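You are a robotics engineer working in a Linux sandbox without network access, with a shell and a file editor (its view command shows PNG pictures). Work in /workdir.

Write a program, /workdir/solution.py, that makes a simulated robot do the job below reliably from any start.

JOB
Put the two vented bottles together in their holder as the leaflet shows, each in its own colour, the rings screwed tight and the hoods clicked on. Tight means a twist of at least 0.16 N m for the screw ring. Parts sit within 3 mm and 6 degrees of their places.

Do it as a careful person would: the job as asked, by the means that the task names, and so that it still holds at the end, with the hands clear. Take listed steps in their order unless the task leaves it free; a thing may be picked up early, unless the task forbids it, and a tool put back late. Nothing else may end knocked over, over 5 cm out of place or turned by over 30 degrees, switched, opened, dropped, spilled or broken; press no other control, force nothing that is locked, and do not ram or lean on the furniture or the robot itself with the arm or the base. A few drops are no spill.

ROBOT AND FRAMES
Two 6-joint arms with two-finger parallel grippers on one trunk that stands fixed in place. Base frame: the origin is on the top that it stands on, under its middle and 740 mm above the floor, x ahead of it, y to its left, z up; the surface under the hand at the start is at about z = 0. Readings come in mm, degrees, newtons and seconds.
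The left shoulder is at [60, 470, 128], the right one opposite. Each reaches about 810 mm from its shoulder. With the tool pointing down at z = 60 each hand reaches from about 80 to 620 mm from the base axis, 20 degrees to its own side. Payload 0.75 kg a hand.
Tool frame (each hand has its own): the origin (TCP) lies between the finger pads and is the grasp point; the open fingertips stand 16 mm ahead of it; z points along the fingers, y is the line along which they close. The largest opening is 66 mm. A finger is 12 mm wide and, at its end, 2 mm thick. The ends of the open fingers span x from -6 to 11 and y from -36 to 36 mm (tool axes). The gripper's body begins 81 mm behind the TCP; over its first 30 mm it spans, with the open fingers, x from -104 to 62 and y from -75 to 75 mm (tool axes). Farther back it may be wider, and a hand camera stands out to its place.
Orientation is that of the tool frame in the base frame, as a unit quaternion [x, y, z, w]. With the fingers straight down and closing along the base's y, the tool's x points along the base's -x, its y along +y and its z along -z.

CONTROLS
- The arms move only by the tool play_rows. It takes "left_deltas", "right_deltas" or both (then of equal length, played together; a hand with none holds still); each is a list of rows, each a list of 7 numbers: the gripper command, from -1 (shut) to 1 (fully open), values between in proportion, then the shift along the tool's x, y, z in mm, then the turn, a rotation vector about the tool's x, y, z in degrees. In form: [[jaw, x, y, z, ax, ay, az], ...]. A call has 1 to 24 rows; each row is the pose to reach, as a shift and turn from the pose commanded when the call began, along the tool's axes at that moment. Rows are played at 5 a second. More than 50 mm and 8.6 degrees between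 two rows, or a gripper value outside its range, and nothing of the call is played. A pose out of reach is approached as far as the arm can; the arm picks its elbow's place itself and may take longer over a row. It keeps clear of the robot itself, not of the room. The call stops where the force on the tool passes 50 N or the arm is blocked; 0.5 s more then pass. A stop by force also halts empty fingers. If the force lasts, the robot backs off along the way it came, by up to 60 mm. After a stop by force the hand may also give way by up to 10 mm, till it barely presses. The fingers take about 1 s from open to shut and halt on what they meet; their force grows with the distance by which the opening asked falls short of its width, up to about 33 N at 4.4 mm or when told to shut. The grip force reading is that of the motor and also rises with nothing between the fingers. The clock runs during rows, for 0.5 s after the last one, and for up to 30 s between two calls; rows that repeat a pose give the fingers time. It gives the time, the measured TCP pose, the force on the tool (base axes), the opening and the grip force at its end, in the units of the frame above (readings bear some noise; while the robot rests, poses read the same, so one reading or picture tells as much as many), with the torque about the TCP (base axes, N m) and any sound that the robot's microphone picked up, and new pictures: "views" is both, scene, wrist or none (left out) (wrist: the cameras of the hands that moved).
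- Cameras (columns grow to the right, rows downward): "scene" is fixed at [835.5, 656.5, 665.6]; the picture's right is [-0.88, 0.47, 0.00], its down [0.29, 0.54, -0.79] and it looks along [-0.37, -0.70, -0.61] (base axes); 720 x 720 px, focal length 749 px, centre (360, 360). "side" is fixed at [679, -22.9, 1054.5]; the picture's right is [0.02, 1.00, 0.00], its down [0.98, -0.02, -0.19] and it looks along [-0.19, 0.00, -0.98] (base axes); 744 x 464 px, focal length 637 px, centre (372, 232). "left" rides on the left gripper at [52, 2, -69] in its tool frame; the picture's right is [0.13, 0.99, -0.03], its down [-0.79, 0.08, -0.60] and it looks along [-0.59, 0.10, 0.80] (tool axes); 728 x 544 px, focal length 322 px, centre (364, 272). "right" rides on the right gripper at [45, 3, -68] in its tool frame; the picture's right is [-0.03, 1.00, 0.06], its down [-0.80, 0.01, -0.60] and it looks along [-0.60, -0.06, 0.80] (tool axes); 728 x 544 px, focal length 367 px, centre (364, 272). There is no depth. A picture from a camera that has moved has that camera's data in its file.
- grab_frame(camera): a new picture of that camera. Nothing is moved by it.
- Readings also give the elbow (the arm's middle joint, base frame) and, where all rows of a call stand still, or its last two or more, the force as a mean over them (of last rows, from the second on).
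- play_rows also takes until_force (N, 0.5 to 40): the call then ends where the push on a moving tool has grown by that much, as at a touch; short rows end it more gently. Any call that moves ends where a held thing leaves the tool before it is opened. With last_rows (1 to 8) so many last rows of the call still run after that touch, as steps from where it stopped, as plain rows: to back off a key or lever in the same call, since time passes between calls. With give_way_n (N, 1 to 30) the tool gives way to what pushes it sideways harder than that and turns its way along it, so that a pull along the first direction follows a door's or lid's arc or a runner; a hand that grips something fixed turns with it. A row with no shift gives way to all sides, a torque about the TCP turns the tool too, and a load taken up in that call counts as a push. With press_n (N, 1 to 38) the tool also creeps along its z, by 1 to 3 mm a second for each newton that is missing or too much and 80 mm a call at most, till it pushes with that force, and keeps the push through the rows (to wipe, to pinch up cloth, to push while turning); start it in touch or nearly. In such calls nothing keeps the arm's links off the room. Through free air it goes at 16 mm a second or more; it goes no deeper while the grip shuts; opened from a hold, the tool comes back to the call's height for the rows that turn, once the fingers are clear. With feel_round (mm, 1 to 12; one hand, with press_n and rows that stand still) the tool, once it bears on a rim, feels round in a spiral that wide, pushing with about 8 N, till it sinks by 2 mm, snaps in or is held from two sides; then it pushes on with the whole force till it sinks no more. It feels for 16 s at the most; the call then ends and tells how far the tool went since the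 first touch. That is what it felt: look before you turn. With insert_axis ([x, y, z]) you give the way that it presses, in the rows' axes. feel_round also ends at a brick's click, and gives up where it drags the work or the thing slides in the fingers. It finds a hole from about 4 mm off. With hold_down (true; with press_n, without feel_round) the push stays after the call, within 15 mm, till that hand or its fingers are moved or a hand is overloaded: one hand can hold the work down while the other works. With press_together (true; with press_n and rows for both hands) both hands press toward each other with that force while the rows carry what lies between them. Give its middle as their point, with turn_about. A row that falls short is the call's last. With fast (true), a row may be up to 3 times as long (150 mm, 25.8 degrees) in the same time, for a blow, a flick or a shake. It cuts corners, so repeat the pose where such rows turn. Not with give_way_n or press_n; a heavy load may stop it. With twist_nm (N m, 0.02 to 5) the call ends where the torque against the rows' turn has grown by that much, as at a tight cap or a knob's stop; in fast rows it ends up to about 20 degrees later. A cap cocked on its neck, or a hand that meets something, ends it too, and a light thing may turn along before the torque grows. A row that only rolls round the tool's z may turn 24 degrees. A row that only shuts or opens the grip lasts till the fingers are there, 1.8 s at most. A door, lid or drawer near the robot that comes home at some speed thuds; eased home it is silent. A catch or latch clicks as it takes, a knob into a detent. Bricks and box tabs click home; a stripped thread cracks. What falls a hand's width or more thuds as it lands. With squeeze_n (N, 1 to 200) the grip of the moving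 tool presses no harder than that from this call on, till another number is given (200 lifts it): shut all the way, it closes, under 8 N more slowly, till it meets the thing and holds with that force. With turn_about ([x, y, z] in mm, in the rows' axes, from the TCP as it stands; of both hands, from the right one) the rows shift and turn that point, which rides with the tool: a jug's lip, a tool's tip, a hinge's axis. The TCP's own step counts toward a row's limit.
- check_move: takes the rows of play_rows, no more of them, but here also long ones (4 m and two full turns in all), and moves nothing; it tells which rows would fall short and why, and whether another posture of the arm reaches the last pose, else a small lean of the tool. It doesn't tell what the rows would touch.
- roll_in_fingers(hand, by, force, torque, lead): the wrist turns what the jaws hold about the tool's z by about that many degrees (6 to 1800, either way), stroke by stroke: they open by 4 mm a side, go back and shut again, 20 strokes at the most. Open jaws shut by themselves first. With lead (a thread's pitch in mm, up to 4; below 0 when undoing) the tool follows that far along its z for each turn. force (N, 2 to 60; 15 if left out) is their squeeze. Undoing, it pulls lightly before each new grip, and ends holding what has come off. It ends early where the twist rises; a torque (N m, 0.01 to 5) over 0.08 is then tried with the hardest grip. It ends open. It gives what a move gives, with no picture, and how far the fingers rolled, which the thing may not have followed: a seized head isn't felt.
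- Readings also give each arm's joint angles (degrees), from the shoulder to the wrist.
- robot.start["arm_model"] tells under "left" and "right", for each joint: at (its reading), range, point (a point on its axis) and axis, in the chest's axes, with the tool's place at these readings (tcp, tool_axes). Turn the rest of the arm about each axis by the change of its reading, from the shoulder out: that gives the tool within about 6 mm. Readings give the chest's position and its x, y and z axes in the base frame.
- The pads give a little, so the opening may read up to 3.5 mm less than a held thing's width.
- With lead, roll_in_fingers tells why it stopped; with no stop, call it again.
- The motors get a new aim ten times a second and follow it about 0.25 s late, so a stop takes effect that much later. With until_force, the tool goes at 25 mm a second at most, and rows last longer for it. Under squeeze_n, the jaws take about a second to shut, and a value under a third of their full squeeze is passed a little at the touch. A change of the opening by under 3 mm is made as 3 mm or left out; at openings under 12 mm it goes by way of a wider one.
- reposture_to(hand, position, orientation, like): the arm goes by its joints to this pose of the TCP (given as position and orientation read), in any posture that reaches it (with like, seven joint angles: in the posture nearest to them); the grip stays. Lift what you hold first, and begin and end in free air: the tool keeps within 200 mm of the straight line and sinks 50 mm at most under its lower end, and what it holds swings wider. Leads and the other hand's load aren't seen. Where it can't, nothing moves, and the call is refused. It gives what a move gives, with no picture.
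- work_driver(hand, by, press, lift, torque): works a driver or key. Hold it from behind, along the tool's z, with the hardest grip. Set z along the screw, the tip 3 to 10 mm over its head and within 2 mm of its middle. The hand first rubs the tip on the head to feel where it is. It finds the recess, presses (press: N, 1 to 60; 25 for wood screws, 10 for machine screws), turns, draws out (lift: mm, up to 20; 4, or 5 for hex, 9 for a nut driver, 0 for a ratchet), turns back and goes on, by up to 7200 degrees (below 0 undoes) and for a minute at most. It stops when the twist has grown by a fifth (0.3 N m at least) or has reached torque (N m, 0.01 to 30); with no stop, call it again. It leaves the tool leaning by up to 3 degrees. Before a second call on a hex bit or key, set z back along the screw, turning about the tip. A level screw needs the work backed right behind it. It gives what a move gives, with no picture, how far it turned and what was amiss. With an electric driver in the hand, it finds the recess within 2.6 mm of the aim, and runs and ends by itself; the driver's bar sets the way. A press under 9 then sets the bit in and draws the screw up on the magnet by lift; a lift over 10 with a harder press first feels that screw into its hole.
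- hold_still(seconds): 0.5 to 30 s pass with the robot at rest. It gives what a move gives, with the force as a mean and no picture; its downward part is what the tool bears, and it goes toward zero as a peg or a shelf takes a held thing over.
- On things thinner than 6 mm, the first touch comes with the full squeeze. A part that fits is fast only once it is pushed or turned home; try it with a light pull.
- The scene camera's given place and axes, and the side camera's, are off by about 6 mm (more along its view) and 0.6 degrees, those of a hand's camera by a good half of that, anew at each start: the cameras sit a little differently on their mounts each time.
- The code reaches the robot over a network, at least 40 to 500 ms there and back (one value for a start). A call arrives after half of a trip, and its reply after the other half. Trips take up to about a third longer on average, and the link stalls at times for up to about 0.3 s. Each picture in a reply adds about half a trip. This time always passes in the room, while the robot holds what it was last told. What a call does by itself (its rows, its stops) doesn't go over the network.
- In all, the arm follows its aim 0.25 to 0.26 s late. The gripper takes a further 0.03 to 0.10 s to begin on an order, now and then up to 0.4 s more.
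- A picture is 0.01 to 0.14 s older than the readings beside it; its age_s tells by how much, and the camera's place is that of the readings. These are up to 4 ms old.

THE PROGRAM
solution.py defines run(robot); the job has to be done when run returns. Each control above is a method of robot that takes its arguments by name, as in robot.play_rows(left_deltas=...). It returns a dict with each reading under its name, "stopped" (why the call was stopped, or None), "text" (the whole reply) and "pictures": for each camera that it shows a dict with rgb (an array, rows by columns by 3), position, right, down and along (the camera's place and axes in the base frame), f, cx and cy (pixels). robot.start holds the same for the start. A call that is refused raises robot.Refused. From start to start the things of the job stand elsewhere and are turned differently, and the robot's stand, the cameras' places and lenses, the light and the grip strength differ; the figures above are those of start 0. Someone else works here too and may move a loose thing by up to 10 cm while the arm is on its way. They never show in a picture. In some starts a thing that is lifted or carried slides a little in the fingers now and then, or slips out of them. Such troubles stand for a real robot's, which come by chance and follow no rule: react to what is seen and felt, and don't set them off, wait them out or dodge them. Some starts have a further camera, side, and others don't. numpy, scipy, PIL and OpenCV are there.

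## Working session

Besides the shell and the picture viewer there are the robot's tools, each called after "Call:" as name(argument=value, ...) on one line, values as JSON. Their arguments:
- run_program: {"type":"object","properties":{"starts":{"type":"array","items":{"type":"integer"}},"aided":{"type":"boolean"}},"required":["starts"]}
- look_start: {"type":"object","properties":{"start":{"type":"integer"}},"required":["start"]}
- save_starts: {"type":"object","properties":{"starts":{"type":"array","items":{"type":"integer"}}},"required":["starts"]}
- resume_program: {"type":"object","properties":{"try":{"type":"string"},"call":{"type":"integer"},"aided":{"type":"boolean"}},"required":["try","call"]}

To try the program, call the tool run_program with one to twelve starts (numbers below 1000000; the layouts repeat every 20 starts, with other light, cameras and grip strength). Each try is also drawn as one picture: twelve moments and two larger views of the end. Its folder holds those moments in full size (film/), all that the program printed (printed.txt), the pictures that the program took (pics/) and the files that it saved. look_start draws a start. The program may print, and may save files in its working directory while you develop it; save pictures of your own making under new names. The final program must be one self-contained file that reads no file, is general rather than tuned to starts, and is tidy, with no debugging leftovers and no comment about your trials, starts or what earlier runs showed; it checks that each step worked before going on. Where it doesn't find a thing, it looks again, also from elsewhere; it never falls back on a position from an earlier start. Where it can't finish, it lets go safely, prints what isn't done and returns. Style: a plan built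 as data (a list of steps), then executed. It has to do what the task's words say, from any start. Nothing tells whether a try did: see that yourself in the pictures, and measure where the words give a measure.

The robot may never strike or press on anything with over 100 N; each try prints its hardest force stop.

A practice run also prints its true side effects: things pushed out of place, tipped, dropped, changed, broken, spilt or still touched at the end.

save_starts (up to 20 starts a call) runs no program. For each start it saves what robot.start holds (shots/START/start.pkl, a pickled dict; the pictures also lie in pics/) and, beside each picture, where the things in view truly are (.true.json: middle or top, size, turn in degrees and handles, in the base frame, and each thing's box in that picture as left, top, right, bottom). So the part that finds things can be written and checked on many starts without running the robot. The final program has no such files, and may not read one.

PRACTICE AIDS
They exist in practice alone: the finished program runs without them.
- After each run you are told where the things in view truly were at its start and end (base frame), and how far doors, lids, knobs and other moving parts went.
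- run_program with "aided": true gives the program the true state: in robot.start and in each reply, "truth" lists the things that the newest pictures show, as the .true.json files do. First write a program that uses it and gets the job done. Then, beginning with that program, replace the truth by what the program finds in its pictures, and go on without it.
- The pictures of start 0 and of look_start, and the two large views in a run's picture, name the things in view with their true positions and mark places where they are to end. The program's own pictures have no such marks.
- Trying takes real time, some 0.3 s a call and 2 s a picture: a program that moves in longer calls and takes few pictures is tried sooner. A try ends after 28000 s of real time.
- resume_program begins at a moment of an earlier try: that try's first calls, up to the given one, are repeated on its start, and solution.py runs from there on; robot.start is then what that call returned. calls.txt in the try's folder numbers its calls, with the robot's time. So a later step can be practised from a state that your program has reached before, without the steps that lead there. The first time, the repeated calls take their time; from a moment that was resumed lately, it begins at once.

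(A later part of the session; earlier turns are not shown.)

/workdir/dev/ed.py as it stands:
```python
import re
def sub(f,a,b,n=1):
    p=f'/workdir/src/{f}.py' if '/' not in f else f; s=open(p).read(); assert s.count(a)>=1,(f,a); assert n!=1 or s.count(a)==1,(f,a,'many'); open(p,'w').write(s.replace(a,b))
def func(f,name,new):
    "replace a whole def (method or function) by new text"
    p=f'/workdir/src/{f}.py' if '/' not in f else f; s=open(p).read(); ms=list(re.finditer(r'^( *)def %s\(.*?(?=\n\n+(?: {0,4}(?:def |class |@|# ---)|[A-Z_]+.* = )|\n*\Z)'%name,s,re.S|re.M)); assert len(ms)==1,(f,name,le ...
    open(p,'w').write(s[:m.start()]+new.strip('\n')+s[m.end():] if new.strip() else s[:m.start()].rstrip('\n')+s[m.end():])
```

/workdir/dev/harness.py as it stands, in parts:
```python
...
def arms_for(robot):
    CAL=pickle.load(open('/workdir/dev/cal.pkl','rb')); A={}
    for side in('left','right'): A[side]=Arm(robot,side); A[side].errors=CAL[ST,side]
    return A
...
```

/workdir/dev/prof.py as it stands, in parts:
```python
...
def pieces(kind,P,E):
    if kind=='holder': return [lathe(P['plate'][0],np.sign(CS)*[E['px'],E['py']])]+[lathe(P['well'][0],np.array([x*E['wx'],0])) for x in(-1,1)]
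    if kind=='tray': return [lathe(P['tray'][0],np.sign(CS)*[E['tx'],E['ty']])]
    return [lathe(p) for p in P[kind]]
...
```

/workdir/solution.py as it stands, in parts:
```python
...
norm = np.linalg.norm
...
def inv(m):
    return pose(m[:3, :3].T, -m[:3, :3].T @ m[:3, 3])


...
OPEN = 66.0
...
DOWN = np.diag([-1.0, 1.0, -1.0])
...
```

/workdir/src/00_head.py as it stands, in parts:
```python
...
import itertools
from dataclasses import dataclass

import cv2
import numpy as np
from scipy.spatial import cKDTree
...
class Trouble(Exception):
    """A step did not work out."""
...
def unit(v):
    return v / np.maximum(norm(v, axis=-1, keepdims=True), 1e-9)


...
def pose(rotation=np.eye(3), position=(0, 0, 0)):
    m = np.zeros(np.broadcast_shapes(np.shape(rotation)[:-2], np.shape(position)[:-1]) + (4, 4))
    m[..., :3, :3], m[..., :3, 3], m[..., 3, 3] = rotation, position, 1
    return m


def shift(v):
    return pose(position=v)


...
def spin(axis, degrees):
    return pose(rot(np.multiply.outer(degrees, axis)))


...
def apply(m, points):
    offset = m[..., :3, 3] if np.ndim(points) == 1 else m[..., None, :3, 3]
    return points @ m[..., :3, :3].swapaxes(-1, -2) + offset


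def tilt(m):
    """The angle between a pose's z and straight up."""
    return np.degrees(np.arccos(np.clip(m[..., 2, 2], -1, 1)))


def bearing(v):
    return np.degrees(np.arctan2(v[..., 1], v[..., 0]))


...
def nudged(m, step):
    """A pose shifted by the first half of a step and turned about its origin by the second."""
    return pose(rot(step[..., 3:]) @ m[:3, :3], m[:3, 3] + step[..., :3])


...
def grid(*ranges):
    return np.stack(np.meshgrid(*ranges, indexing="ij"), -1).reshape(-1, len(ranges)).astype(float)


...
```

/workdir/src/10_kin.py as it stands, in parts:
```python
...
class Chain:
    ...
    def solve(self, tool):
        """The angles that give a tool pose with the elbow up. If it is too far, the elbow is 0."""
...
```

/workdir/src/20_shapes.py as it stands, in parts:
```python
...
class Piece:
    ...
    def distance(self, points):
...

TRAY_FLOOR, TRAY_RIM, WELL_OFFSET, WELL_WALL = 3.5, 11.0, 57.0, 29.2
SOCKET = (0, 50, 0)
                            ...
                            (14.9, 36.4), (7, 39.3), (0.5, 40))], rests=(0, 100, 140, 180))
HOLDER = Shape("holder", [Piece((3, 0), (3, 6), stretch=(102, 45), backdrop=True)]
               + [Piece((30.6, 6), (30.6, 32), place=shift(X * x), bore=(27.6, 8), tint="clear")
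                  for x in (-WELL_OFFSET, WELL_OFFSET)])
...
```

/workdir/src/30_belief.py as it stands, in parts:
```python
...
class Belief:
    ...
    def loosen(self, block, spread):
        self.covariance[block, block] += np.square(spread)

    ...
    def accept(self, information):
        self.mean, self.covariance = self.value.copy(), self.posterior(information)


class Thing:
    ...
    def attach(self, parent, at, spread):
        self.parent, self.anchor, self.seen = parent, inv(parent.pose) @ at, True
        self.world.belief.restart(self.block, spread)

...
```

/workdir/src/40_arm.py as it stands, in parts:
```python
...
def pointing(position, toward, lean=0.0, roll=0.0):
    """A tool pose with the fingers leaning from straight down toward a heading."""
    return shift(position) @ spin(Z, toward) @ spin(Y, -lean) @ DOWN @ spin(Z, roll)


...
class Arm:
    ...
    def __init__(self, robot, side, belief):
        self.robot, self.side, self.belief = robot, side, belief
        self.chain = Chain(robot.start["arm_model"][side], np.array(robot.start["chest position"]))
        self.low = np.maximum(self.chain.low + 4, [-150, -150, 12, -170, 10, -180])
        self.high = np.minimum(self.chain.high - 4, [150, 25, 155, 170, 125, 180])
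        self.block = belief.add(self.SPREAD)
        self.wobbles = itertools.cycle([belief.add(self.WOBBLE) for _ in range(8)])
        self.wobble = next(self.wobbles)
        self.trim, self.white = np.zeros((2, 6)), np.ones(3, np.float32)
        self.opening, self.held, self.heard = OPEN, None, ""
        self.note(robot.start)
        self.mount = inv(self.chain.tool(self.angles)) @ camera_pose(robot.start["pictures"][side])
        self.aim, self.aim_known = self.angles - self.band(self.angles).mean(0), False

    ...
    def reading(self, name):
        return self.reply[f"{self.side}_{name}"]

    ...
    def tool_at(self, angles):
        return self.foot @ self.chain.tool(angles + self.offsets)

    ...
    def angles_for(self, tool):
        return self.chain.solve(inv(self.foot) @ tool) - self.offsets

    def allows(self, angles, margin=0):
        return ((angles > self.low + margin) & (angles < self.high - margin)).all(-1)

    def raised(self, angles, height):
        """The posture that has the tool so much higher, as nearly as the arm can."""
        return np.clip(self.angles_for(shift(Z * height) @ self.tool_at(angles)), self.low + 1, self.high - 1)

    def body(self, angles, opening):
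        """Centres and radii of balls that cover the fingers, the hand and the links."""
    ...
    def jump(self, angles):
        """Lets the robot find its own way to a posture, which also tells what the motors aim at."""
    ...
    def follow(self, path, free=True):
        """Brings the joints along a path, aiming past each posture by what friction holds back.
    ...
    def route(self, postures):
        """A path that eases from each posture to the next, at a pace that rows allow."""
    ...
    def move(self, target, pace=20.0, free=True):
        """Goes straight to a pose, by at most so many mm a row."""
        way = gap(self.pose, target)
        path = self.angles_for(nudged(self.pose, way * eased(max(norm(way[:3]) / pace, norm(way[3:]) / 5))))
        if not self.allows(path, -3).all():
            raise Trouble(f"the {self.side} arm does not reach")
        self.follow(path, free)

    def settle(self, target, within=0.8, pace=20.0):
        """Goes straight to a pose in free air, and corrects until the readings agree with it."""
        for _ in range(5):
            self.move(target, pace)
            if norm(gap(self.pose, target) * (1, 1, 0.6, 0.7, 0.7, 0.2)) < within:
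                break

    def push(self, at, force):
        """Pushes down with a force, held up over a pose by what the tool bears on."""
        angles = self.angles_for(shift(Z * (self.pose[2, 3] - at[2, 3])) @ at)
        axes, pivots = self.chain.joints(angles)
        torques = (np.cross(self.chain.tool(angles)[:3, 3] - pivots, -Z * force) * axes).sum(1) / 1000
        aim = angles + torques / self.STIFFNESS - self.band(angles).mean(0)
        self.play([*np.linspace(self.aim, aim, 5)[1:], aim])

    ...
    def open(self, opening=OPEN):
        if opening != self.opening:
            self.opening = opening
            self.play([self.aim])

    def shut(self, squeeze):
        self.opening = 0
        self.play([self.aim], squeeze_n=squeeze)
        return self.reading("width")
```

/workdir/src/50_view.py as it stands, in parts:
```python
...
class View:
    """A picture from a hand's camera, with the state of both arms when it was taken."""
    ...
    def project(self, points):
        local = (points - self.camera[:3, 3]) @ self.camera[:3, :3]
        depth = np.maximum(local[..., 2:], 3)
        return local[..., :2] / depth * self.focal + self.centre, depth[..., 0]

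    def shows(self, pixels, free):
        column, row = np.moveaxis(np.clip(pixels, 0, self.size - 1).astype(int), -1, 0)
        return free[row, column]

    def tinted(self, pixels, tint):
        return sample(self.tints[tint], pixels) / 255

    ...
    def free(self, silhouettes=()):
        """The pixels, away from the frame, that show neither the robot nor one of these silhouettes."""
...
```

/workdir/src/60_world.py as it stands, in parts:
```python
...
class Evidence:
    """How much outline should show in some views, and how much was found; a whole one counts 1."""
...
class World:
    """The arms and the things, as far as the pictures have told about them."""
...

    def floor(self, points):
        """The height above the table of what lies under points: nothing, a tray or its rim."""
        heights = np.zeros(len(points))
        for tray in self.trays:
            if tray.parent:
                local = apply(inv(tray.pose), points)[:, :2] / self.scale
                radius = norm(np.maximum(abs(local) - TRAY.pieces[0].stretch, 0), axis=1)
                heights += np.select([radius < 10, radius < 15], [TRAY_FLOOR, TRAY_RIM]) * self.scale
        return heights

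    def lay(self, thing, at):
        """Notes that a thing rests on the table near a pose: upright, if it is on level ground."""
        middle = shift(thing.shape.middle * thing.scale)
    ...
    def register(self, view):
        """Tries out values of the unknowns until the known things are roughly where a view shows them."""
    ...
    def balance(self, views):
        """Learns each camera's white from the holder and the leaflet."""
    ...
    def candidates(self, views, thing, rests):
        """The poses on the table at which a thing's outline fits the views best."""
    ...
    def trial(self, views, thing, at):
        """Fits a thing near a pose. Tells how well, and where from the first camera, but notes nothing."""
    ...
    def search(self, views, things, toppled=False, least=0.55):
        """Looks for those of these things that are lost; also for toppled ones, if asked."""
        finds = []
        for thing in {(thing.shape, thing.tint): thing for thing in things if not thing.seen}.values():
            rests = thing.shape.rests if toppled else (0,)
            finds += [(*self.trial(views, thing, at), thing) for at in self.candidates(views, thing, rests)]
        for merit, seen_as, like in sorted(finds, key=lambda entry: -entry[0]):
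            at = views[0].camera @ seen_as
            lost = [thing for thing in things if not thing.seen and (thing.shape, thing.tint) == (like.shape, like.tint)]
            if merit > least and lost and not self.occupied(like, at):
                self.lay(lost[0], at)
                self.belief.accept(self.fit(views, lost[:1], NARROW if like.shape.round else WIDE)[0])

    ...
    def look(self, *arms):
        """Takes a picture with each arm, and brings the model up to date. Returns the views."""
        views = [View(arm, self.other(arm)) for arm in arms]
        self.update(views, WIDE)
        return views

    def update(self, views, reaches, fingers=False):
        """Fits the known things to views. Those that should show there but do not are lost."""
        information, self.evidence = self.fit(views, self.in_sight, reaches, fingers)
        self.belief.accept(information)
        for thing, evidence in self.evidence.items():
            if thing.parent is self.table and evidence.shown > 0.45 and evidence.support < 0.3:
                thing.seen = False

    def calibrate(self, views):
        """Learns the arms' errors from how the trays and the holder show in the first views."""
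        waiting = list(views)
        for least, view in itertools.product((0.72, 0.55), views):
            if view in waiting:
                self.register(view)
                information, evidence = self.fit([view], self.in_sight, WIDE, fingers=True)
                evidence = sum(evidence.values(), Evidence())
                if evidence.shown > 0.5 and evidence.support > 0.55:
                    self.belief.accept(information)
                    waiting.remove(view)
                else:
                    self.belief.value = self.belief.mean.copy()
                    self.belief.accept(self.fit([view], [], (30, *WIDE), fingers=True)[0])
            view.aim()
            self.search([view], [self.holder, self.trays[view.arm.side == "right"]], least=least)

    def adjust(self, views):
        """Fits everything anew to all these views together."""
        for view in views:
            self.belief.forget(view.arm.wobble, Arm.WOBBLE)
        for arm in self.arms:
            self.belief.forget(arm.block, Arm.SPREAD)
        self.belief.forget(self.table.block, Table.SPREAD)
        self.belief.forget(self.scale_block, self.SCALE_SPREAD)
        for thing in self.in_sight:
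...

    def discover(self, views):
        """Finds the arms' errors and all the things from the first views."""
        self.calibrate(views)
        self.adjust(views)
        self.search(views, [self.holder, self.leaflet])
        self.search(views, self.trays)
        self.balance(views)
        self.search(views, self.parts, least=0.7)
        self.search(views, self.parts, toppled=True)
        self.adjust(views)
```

```bash
cd /workdir && python3 - <<'E'
import sys; sys.path.insert(0,'dev')
from ed import *
sub('40_arm','for _ in range(8)])','for _ in range(10)])')
func('60_world','occupied','''
    def possible(self, thing, at):
        """Whether a pose is not taken by something else; a tray also has to stand before its arm."""
        middle = apply(at, thing.shape.middle * thing.scale)
        if thing in self.trays and norm(middle[:2] - (480, 310 * self.arms[self.trays.index(thing)].sign)) > 210:
            return False
        return all(norm((other.middle - middle)[:2]) > (25 if thing.shape.round else 120)
                   for other in self.in_sight if other.shape.round == thing.shape.round)
''')
func('60_world','search','''
    def search(self, views, things, least, toppled=False):
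        """Looks for those of these things that are lost; also for toppled ones, if asked."""
        finds, kinds = [], {(thing.tint, thing.shape.name): thing for thing in things if not thing.seen}
        for kind, thing in sorted(kinds.items()):
            rests = thing.shape.rests if toppled else (0,)
            finds += [(*self.trial(views, thing, at), kind) for at in self.candidates(views, thing, rests)]
        for merit, seen_as, kind in sorted(finds, key=lambda entry: -entry[0]):
            at = views[0].camera @ seen_as
            lost = [thing for thing in things
                    if not thing.seen and (thing.tint, thing.shape.name) == kind and self.possible(thing, at)]
            if merit > least and lost:
                self.lay(lost[0], at)
                self.belief.accept(self.fit(views, lost[:1], NARROW if lost[0].shape.round else WIDE)[0])
''')
func('60_world','update','''
    def update(self, views, reaches, fingers=False):
        """Fits the known things to views. Those that should show there but do not are lost."""
        information, self.evidence = self.fit(views, self.in_sight, reaches, fingers)
        self.belief.accept(information)
        missed = [thing for thing, evidence in self.evidence.items() if evidence.shown > 0.45 and evidence.support < 0.25]
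        for thing in missed:
            if thing.parent is self.table or self.holder not in missed and thing.parent not in (*missed, *self.arms):
                thing.seen = False
''')
func('60_world','calibrate','''
    def calibrate(self, views):
        """Learns the arms' errors from how the trays and the holder show in the first views."""
        waiting = list(views)
        for least, view in itertools.product((0.72, 0.58), views):
            if view in waiting:
                self.register(view)
                information, evidence = self.fit([view], self.in_sight, WIDE, fingers=True)
                evidence = sum(evidence.values(), Evidence())
                if evidence.shown > 0.5 and evidence.support > 0.55:
                    self.belief.accept(information)
                    waiting.remove(view)
                else:
                    self.belief.value = self.belief.mean.copy()
                    self.belief.accept(self.fit([view], [], (30, *WIDE), fingers=True)[0])
            view.aim()
            self.search([view], [self.trays[view.arm.side == "right"]], least)
            self.search([view], [self.holder], 0.88)
        self.adjust(views)
        for thing in self.in_sight:
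            thing.seen = self.evidence[thing].support > 0.55
        self.search(views, [self.holder], 0.7)
        self.search(views, [*self.trays, self.leaflet], 0.45)
        self.balance(views)
''')
func('60_world','discover','''
    def discover(self, views):
        """Finds the parts in the first views."""
        self.search(views, self.parts, 0.62)
        self.search(views, self.parts, 0.55, toppled=True)
        self.adjust(views)

    def read_leaflet(self, views):
        """The colours of the left and the right bottle in the leaflet's picture from above, if it shows."""
        panel = grid(np.arange(108, 208), np.arange(-150, -50), [0])
        points = apply(self.leaflet.pose @ LEAFLET_FACE, panel)
        votes = np.zeros((len(COLOURS), len(panel)))
        for view in views:
            pixels, depth = view.project(points)
            shown = view.shows(pixels, view.free()) & (depth > 50)
            votes += [(view.tinted(pixels, colour) > 0.6) * shown for colour in COLOURS]
        if votes.sum(1).min() > 50:
            return [COLOURS[i] for i in np.argsort(-votes @ points[:, 1] / votes.sum(1))]
''')
func('60_world','floor','''
    def floor(self, points):
        """The height above the table of what lies under points: a tray, its rim or the holder's plate."""
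        heights = np.zeros(len(points))
        for thing in (*self.trays, self.holder):
            if thing.parent:
                local = apply(inv(thing.pose), points)[:, :2] / self.scale
                radius = norm(np.maximum(abs(local) - thing.shape.pieces[0].stretch, 0), axis=1)
                heights += (np.where(radius < 3, PLATE, 0) if thing is self.holder
                            else np.select([radius < 10, radius < 15], [TRAY_FLOOR, TRAY_RIM]))
        return heights * self.scale
''')
sub('20_shapes','TRAY_FLOOR, TRAY_RIM, WELL_OFFSET, WELL_WALL = 3.5, 11.0, 57.0, 29.2','TRAY_FLOOR, TRAY_RIM, PLATE = 3.5, 11.0, 6.0\nWELL_OFFSET, WELL_FLOOR, WELL_WALL = 57.0, 8.0, 29.2')
sub('20_shapes','(3, 6), stretch','(3, PLATE), stretch')
sub('20_shapes','(30.6, 6), (30.6, 32), place=shift(X * x), bore=(27.6, 8)','(30.6, PLATE), (30.6, 32), place=shift(X * x), bore=(27.6, WELL_FLOOR)')
sub('40_arm','''        self.robot, self.side, self.belief = robot, side, belief
''','''        self.robot, self.side, self.belief = robot, side, belief
        self.sign = 1 if side == "left" else -1
''')
E
cat > src/70_planner.py <<'E'
# ---------------------------------------------------------------- moving about

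STANDOFF = 65.0  # how far back along the fingers an approach begins
# Where the left hand looks round from: x, y, z, heading, lean and roll. The right one mirrors them.
LOOKOUTS = ((350, 310, 290, 0, -10, 0), (400, 290, 260, 0, 0, 40), (440, 200, 260, 0, 0, 85),
            (520, 170, 250, -33, 25, 102), (600, 300, 250, -17, 35, 148), (500, 400, 220, 90, 15, 205),
            (400, 330, 250, 0, 0, 85))


def lookout(arm, index):
    x, y, z, toward, lean, roll = LOOKOUTS[index]
    return arm.chain.solve(pointing((x, y * arm.sign, z), toward * arm.sign, lean, roll * arm.sign))


def cheapest(costs, what):
    if not np.isfinite(np.min(costs)):
        raise Trouble(f"no posture to {what}")
    return np.unravel_index(np.argmin(costs), np.shape(costs))


class Planner:
    """Chooses postures and ways that keep the arms clear of everything that is known."""

    DRIFT = (0.03, 0.03, 0.04, 0.08, 0.08, 0.08, 0.3, 0.3, 0.3)  # what a journey adds to an arm's errors

    def __init__(self, world):
        self.world = world

    def clearances(self, arm, angles, opening, ignore=()):
        """For each obstacle and each posture, how near the arm and its load come."""
        world, other = self.world, self.world.other(arm)
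        centres, radii = arm.body(angles, opening)
        if arm.held and arm.held not in ignore:
            load = arm.held.points(arm.tool_at(angles) @ arm.held.local)[:, ::5]
            centres, radii = np.concatenate([centres, load], 1), np.pad(radii, (0, load.shape[1]))
        ground = np.where(radii > 0, 1, 3)  # the fingers may come nearer to what things stand on
        rooms = [(centres[..., 2] - world.table.height - radii) * ground]
        rooms += [(thing.distance(centres) - radii) * (ground if thing.shape in (TRAY, HOLDER) else 1)
                  for thing in world.things if thing.seen and thing not in (arm.held, *ignore)]
        if other not in ignore:
            balls, sizes = other.body(other.angles, OPEN)
            apart, nearest = cKDTree(balls).query(centres)
            rooms.append(apart - sizes[nearest] - radii - 15)
        return np.min(rooms, -1)

    def awkwardness(self, arm, stops, ignore=()):
        """How awkward it is to pass some (tool poses, opening) in turn; infinite where it can't be done."""
        angles = np.array([arm.angles_for(tools) for tools, _ in stops])
        able = arm.allows(angles, 5).all(0) & (np.ptp(angles, axis=0).max(-1) < 50)
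        cost = np.full(able.shape, np.inf)
        if able.any():
            angles = angles[:, able]
            room = np.min([self.clearances(arm, a, stop[1], ignore) for a, stop in zip(angles, stops)], 0)
            play = np.minimum(angles - arm.low, arm.high - angles).min(0)
            cost[able] = (np.where(room > 3, 150 / room.clip(3, 30) - 5, np.inf).sum(0) + (100 / play).sum(1)
                          + 0.3 * (180 - tilt(stops[0][0][able])) + 0.02 * abs(angles[0, :, 3::2]).sum(1))
        return cost

    def handling(self, arm, tools, grip, lift, ignore):
        """How awkward it is to take or leave something at these tool poses."""
        width = grip.width * self.world.scale
        backs = [(tools @ shift(-Z * back), grip.opening) for back in (0, STANDOFF / 2, STANDOFF)]
        return self.awkwardness(arm, [*backs, (tools, width), (shift(Z * lift) @ tools, width)], ignore)

    def travel(self, arm, goal):
        """Goes to a posture by the joints, on as low a way as is clear."""
        start, ways = arm.angles, []
        for heights in sorted(itertools.product((0, 50, 110, 180), repeat=2), key=sum):
            vias = [arm.raised(angles, height) for angles, height in zip((start, goal), heights) if height]
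            path = arm.route([start, *vias, goal])
            room = self.clearances(arm, np.r_[[start], path], arm.reading("width")).min(0)
            gone = np.r_[0, np.cumsum(norm(np.diff(arm.tool_at(np.r_[[start], path])[:, :3, 3], axis=0), axis=1))]
            need = np.minimum(room[0] + 0.15 * (gone - 30).clip(0), room[-1] + 0.15 * (gone[-1] - gone - 30).clip(0))
            ways.append(((np.minimum(need, 25) - room).max(), room.min() - min(room[0], room[-1], 10), path))
            if ways[-1][0] < 2:
                break
        ways = [way for way in ways if way[1] > -2]
        if not ways:
            raise Trouble(f"no clear way for the {arm.side} arm")
        arm.follow(min(ways, key=lambda way: way[0])[2])
        self.world.belief.loosen(arm.block[:9], self.DRIFT)

    def park(self, arm):
        """Takes an arm to where it is out of the way and sees the holder."""
        if abs(arm.angles - lookout(arm, -1)).max() > 3:
            self.travel(arm, lookout(arm, -1))
        if not arm.aim_known:
            arm.jump(lookout(arm, -1))

    def circle(self, arm, point, rolls=(-110, 0, 110)):
        """Looks down at a point from several sides. Returns the views."""
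        self.park(self.world.other(arm))
        aside, lean, roll = grid((-40, 0, 40), (0, 15, 30, 45, 60), np.arange(-160, 161, 20)).T
        tools = pointing(point, bearing(point - arm.chain.shoulder) + aside, lean, roll + aside) @ shift((30, 0, -230))
        cost, views = self.awkwardness(arm, [(tools, OPEN)]), []
        for wanted in rolls if np.isfinite(cost.min()) else ():
            self.travel(arm, arm.angles_for(tools[np.argmin(cost + 0.3 * abs(roll - wanted))]))
            views += self.world.look(arm)
        return views


E
cat > src/80_job.py <<'E'
# ---------------------------------------------------------------- the job

PINCH = np.array([PAD, 0, 10])  # the point between the pads with which things are taken
ROUND = spin(Z, np.arange(0, 360, 15))


@dataclass
class Grip:
    """How a thing is held: the height of the pads on it, its width there, and the fingers' settings."""

    height: float
    width: float
    opening: float
    squeeze: float
    most_lean: float = 180

    def tools(self, scale):
        """The tool poses in the thing's frame, one for each lean from its axis."""
        leans = np.arange(-self.most_lean, self.most_lean + 1, 10)
        return shift(Z * self.height * scale) @ spin(Y, leans) @ DOWN @ shift(-PINCH)


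@dataclass
class Seat:
    """Where a part goes: its foot's height over the bottle's, and how far above that it has to fit in and is clear."""

    height: float
    entry: float
    clear: float


GRIPS = {BOTTLE: Grip(64, 53, OPEN, 20), VENT: Grip(83, 23, 54, 15, 80), TEAT: Grip(12, 29, 58, 8, 80),
         RING: Grip(10.5, 52, OPEN, 25), HOOD: Grip(11.5, 49, OPEN, 15), HOLDER: Grip(22, 4, 22, 25, 30)}
SEATS = {BOTTLE: Seat(0, 29, 42), VENT: Seat(27.5, 12, 84), TEAT: Seat(101.5, 16, 30),
         RING: Seat(96.5, 13, 57), HOOD: Seat(107, 14, 47)}
THREAD = 5.3  # how far the ring goes down as it is screwed on
TIGHT = 0.16  # N m


class Stack:
    """One well of the holder, with the arm on its side and the parts that go there."""

    def __init__(self, world, arm, colour):
        self.world, self.arm, self.colour, self.tight = world, arm, colour, False
        self.parts = {shape: max((part for part in world.parts if part.shape is shape),
                                 key=lambda part: (part.tint == colour, arm.sign * part.middle[1]))
                      for shape in SEATS}

    @property
    def well(self):
        return np.array([self.arm.sign * WELL_OFFSET, 0, WELL_FLOOR]) * self.world.scale

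    def base(self, shape):
        return self.world.holder if shape is BOTTLE else self.parts[BOTTLE]

    def seat(self, shape):
        return self.base(shape).pose @ shift(self.well if shape is BOTTLE else Z * SEATS[shape].height * self.world.scale)

    def has(self, shape):
        return self.parts[shape].seen and self.parts[shape].parent is self.base(shape)


class Job:
    """The things that the robot can do to the bottles."""

    def __init__(self, robot):
        self.world = World(robot)
        self.planner = Planner(self.world)
        self.stacks, self.slides = {}, 0

    def survey(self):
        """Looks round, finds all things and reads from the leaflet which colour goes where."""
        world, views = self.world, []
        for arm in world.arms:
            arm.jump(lookout(arm, 0))
        for arm, index in itertools.product(world.arms, range(len(LOOKOUTS))):
            arm.follow(arm.route([arm.angles, lookout(arm, index)]))
            views.append(View(arm, world.other(arm)))
        world.calibrate(views)
        for arm, tray in zip(world.arms, world.trays):
            views += self.planner.circle(arm, tray.pose[:3, 3]) if tray.seen else []
        world.discover(views)
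        for thing in world.things:
            self.find(thing)
        colours = world.read_leaflet(views)
        if not colours:
            raise Trouble("the leaflet can't be read")
        self.stacks = {arm.side: Stack(world, arm, colour) for arm, colour in zip(world.arms, colours)}

    def find(self, thing):
        """Looks for a lost thing: round where it was, and then all over the table."""
        world = self.world
        places = list(grid((330, 560), (-480, -240, 0, 240, 480), [0]))
        if thing.parent:
            last = thing.middle * (1, 1, 0)
            places = [last, *sorted(places, key=lambda place: norm(place - last))]
        for place in places:
            if thing.seen:
                return
            views = self.planner.circle(world.left if place[1] > 0 else world.right, place)
            for least, toppled in ((0.7, False), (0.55, True)) if views else ():
                world.search(views, [thing], least, toppled)
        if not thing.seen:
            raise Trouble(f"the {thing} is not to be found")

    def watch(self, arm, thing, *others):
        """Looks again, and makes sure that a thing is still about where it was."""
        world, before = self.world, thing.middle
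        views = world.look(arm, *others)
        if not thing.seen and thing.parent is world.table:
            world.search(views, [thing], 0.7)
        if not thing.seen or norm(thing.middle - before) > 6:
            raise Trouble(f"the {thing} has moved")

    def close_in(self, arm, thing, tool, grip):
        """Brings the fingers round a thing, guided by the camera, and shuts them."""
        world, local = self.world, inv(thing.pose) @ tool
        arm.open(OPEN)
        self.planner.travel(arm, np.clip(arm.angles_for(tool @ shift(-Z * STANDOFF)), arm.low + 1, arm.high - 1))
        self.shaken(thing)
        self.watch(arm, thing)
        arm.settle(thing.pose @ local @ shift(-Z * 24), within=1.2)
        self.shaken(thing)
        self.watch(arm, thing)
        arm.open(grip.opening)
        arm.settle(thing.pose @ local, within=1.2, pace=10)
        width = arm.shut(grip.squeeze)
        if abs(width - grip.width * world.scale) > 5:
            raise Trouble(f"the fingers missed the {thing}")

    def shaken(self, thing):
        """Allows for a thing having shifted a little on its parent."""
        if thing.parent in self.world.arms:
            spread = (1.5, 0.2, 1.5, 0.5, 3, 0.5)
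        elif thing.parent is self.world.table:
            spread = (1.5, 1.5, 0, 0, 0, 1)
        else:
            spread = (0.4, 0.4, 0.1, 0.4, 0.4, 0)
        self.world.belief.loosen(thing.block, spread)
        if isinstance(thing.parent, Thing):
            self.shaken(thing.parent)

    def choose(self, part, stack):
        """The arm and the tool pose with which a part is best taken to get to its seat."""
        world, grip = self.world, GRIPS[part.shape]
        grasps = ROUND @ grip.tools(world.scale)[:, None]
        ignore = [*world.arms, part, *(p for shape, p in stack.parts.items() if stack.has(shape))]
        costs = [self.planner.handling(arm, part.pose @ grasps, grip, 20, ignore)
                 + self.planner.handling(arm, stack.seat(part.shape) @ grasps, grip, SEATS[part.shape].clear, ignore)
                 .min(1, keepdims=True) for arm in world.arms]
        side, *grasp = cheapest(costs, f"take the {part}")
        return world.arms[side], part.pose @ grasps[tuple(grasp)]

    def pick(self, arm, part, tool):
        self.planner.park(self.world.other(arm))
        self.close_in(arm, part, tool, GRIPS[part.shape])
        held = shift(Z * GRIPS[part.shape].height * part.scale)
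        local = inv(arm.pose) @ part.pose @ held
        squared = np.degrees(np.cross(local[:3, 2], unit(local[:3, 2] * (1, 0, 1))))
        part.attach(arm, arm.pose @ nudged(local, np.r_[-Y * local[1, 3], squared]) @ inv(held), (1, 0.5, 1, 1, 2, 1))
        arm.held = part
        arm.move(shift(Z * 20) @ arm.pose, pace=10)

    def put(self, arm, stack):
        """Carries the held part over its seat, lines it up by the cameras and lowers it in."""
        world, part, other = self.world, arm.held, self.world.other(arm)
        grip, seat = GRIPS[part.shape], SEATS[part.shape]
        self.shaken(part)
        world.look(arm)
        ignore = [part, *(p for shape, p in stack.parts.items() if stack.has(shape))]
        tools = stack.seat(part.shape) @ ROUND @ inv(part.local)
        turn = ROUND[cheapest(self.planner.handling(arm, tools, grip, seat.clear, ignore), f"seat the {part}")]

        def over(height):
            return stack.seat(part.shape) @ shift(Z * height * world.scale) @ turn @ inv(part.local)

        self.planner.travel(arm, arm.angles_for(over(seat.clear)))
        for height in (seat.clear, seat.entry):
            arm.move(over(height), pace=12)
            self.shaken(part)
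            self.watch(arm, world.holder, other)
            arm.settle(over(height), within=0.7)
        arm.move(over(-2), pace=5, free=False)
        arm.heard = ""
        if part.shape is HOOD:
            for force in (12, 20, 28, 36):
                arm.push(over(0), force)
                if "snap" in arm.heard:
                    break
            arm.push(over(0), 0)

    def let_go(self, arm, opening):
        arm.held, back = None, arm.pose @ shift(-Z * STANDOFF)
        arm.open(opening)
        arm.move(arm.tool_at(np.clip(arm.angles_for(back), arm.low + 1, arm.high - 1)), pace=12)

    def fit(self, side, shape):
        """Puts a part in its place, and checks that it sits there."""
        world, stack = self.world, self.stacks[side]
        part = stack.parts[shape]
        self.find(world.holder)
        self.find(part)
        if part.parent not in world.arms:
            self.pick(*self.choose(part, stack)[:1], part, self.choose(part, stack)[1])
        arm = part.parent
        self.put(arm, stack)
        part.attach(stack.base(shape), part.pose, (2, 2, 2, 3, 3, 0.1))
        self.let_go(arm, GRIPS[shape].opening)
        world.covered |= {stack.parts[under] for under in {TEAT: [VENT], RING: [TEAT]}.get(shape, ())}
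        self.shaken(part)
        world.look(arm, world.other(arm))
        miss = inv(stack.seat(shape)) @ part.pose
        print(part, "miss", apply(miss, shape.middle) - shape.middle, tilt(miss), world.evidence[part], arm.heard)

    def tighten(self, side):
        """Screws a ring down while pressing the bottle into its well, till the twist shows it is tight."""
        world, stack = self.world, self.stacks[side]
        arm, ring = stack.arm, stack.parts[RING]
        self.planner.park(world.other(arm))

        def grasp():
            centre = apply(ring.pose, Z * (GRIPS[RING].height * world.scale + PINCH[2] - 1))
            return pointing(centre, bearing(centre - arm.chain.shoulder), 0, -160)

        self.close_in(arm, ring, grasp(), GRIPS[RING])
        for stroke in range(4):
            at = arm.pose
            arm.shut(200)
            arm.push(at, 20)
            twists = []
            while len(twists) < 5 and min(twists[-2:], default=0) < 0.15:
                twists.append(arm.roll(52))
            if twists[-1] >= 0.15:
                arm.push(at @ spin(Z, 52 * len(twists)), 35)
                twists += [arm.roll(20) for _ in range(3)]
                stack.tight = np.mean(twists[-3:]) > TIGHT + 0.07
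            print("twists", twists, arm.pose[2, 3])
            arm.push(at @ spin(Z, bearing((inv(at) @ arm.pose)[:3, 0])), 0)
            ring.attach(ring.parent, shift(Z * (arm.pose[2, 3] - at[2, 3])) @ ring.pose, (0.5, 0.5, 1, 1, 1, 0.1))
            if stack.tight:
                break
            arm.open(OPEN)
            arm.roll(-160 - arm.angles[5])
            self.shaken(ring)
            world.look(arm)
            arm.settle(grasp(), within=1, pace=5)
        self.let_go(arm, OPEN)
        self.shaken(ring)
        world.look(arm, world.other(arm))
        print("ring at", (inv(stack.seat(RING)) @ ring.pose)[:3, 3], world.evidence[ring])

    def stretch(self, at):
        """How far the arms have to reach to their wells, with the holder at a pose."""
        return np.max([norm((apply(at, stack.well) - stack.arm.chain.shoulder)[..., :2], axis=-1)
                       for stack in self.stacks.values()], 0)

    def berth(self):
        """The best place for the holder that it can be slid to."""
        world, now = self.world, self.world.holder.pose
        x, y, yaw = grid(np.arange(350, 460, 6), np.arange(-36, 37, 6), np.arange(74, 107, 4)).T
        ways = np.c_[x - now[0, 3], y - now[1, 3], np.zeros((len(x), 3)), yaw - bearing(now[:3, 0])]
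        plate = grid(np.linspace(-105, 105, 13), np.linspace(-48, 48, 6), [PLATE]) * world.scale
        loose = [thing for thing in world.in_sight if thing.parent is world.table and thing is not world.holder]
        room = np.array([np.min([thing.distance(points).min(-1) for thing in loose], 0)
                         for share in np.linspace(0, 1, 7) for points in [apply(nudged(now, ways * share), plate)]])
        cost = ((self.stretch(nudged(now, ways)) - 530).clip(0) + 0.15 * norm(ways * (1, 1, 0, 0, 0, 4), axis=1)
                + (20 - room[-1]).clip(0) + np.where(room.min(0) > np.minimum(room[0] - 1, 6), 0, np.inf))
        return nudged(now, ways[cheapest(cost, "slide the holder")])

    def draw_near(self):
        """Slides the holder, by the wall of a well, to where both arms can work over it."""
        world, holder, grip = self.world, self.world.holder, GRIPS[HOLDER]
        self.find(holder)
        goal = self.berth()
        walls = np.array([shift(stack.well * X) @ ROUND @ shift(Y * WELL_WALL * world.scale * sign)
                          for stack in self.stacks.values() for sign in (-1, 1)])
        grasps = (walls[:, :, None] @ grip.tools(world.scale)).reshape(-1, 4, 4)
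        lever = norm(apply(grasps, PINCH)[:, :2], axis=1)
        costs = [0.5 * lever + sum(self.planner.handling(arm, at @ grasps, grip, 0, [*world.arms, holder])
                                   for at in (holder.pose, goal)) for arm in world.arms]
        side, grasp = cheapest(costs, "slide the holder")
        arm = world.arms[side]
        self.planner.park(world.other(arm))
        self.close_in(arm, holder, holder.pose @ grasps[grasp], grip)
        local = inv(holder.pose) @ arm.pose
        arm.move(shift(Z) @ goal @ local, pace=10, free=False)
        world.lay(holder, arm.pose @ inv(local))
        self.slides += 1
        self.let_go(arm, grip.opening)
        arm.open(OPEN)
        holder.seen = False
        self.find(holder)


E
cat > src/90_plan.py <<'E'
# ---------------------------------------------------------------- the plan

@dataclass
class Step:
    """What is to be done, how it is done, and how to tell that it is."""

    text: str
    act: Callable
    done: Callable
    tries: int = 4


def plan(job):
    """The steps, in the leaflet's order."""
    steps = [Step("find the parts and read the leaflet", job.survey, lambda: job.stacks, tries=2),
             Step("bring the holder within reach", job.draw_near,
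                  lambda: job.stretch(job.world.holder.pose) < 546 + 4 * job.slides)]
    for shape, side in itertools.product(SEATS, ("right", "left")):
        steps.append(Step(f"put the {side} {shape.name} in its place", partial(job.fit, side, shape),
                          lambda side=side, shape=shape: job.stacks[side].has(shape)))
        if shape is RING:
            steps.append(Step(f"screw the {side} ring tight", partial(job.tighten, side),
                              lambda side=side: job.stacks[side].tight))
    return steps
E
python3 - <<'E'
import sys; sys.path.insert(0,'/workdir/dev')
from ed import *
sub('00_head','from dataclasses import dataclass\n','from dataclasses import dataclass\nfrom functools import partial\nfrom typing import Callable\n')
sub('80_job','''            self.pick(*self.choose(part, stack)[:1], part, self.choose(part, stack)[1])''','''            self.pick(part, *self.choose(part, stack))''')
sub('80_job','def pick(self, arm, part, tool)','def pick(self, part, arm, tool)')
E
```

```text
(no output)
```

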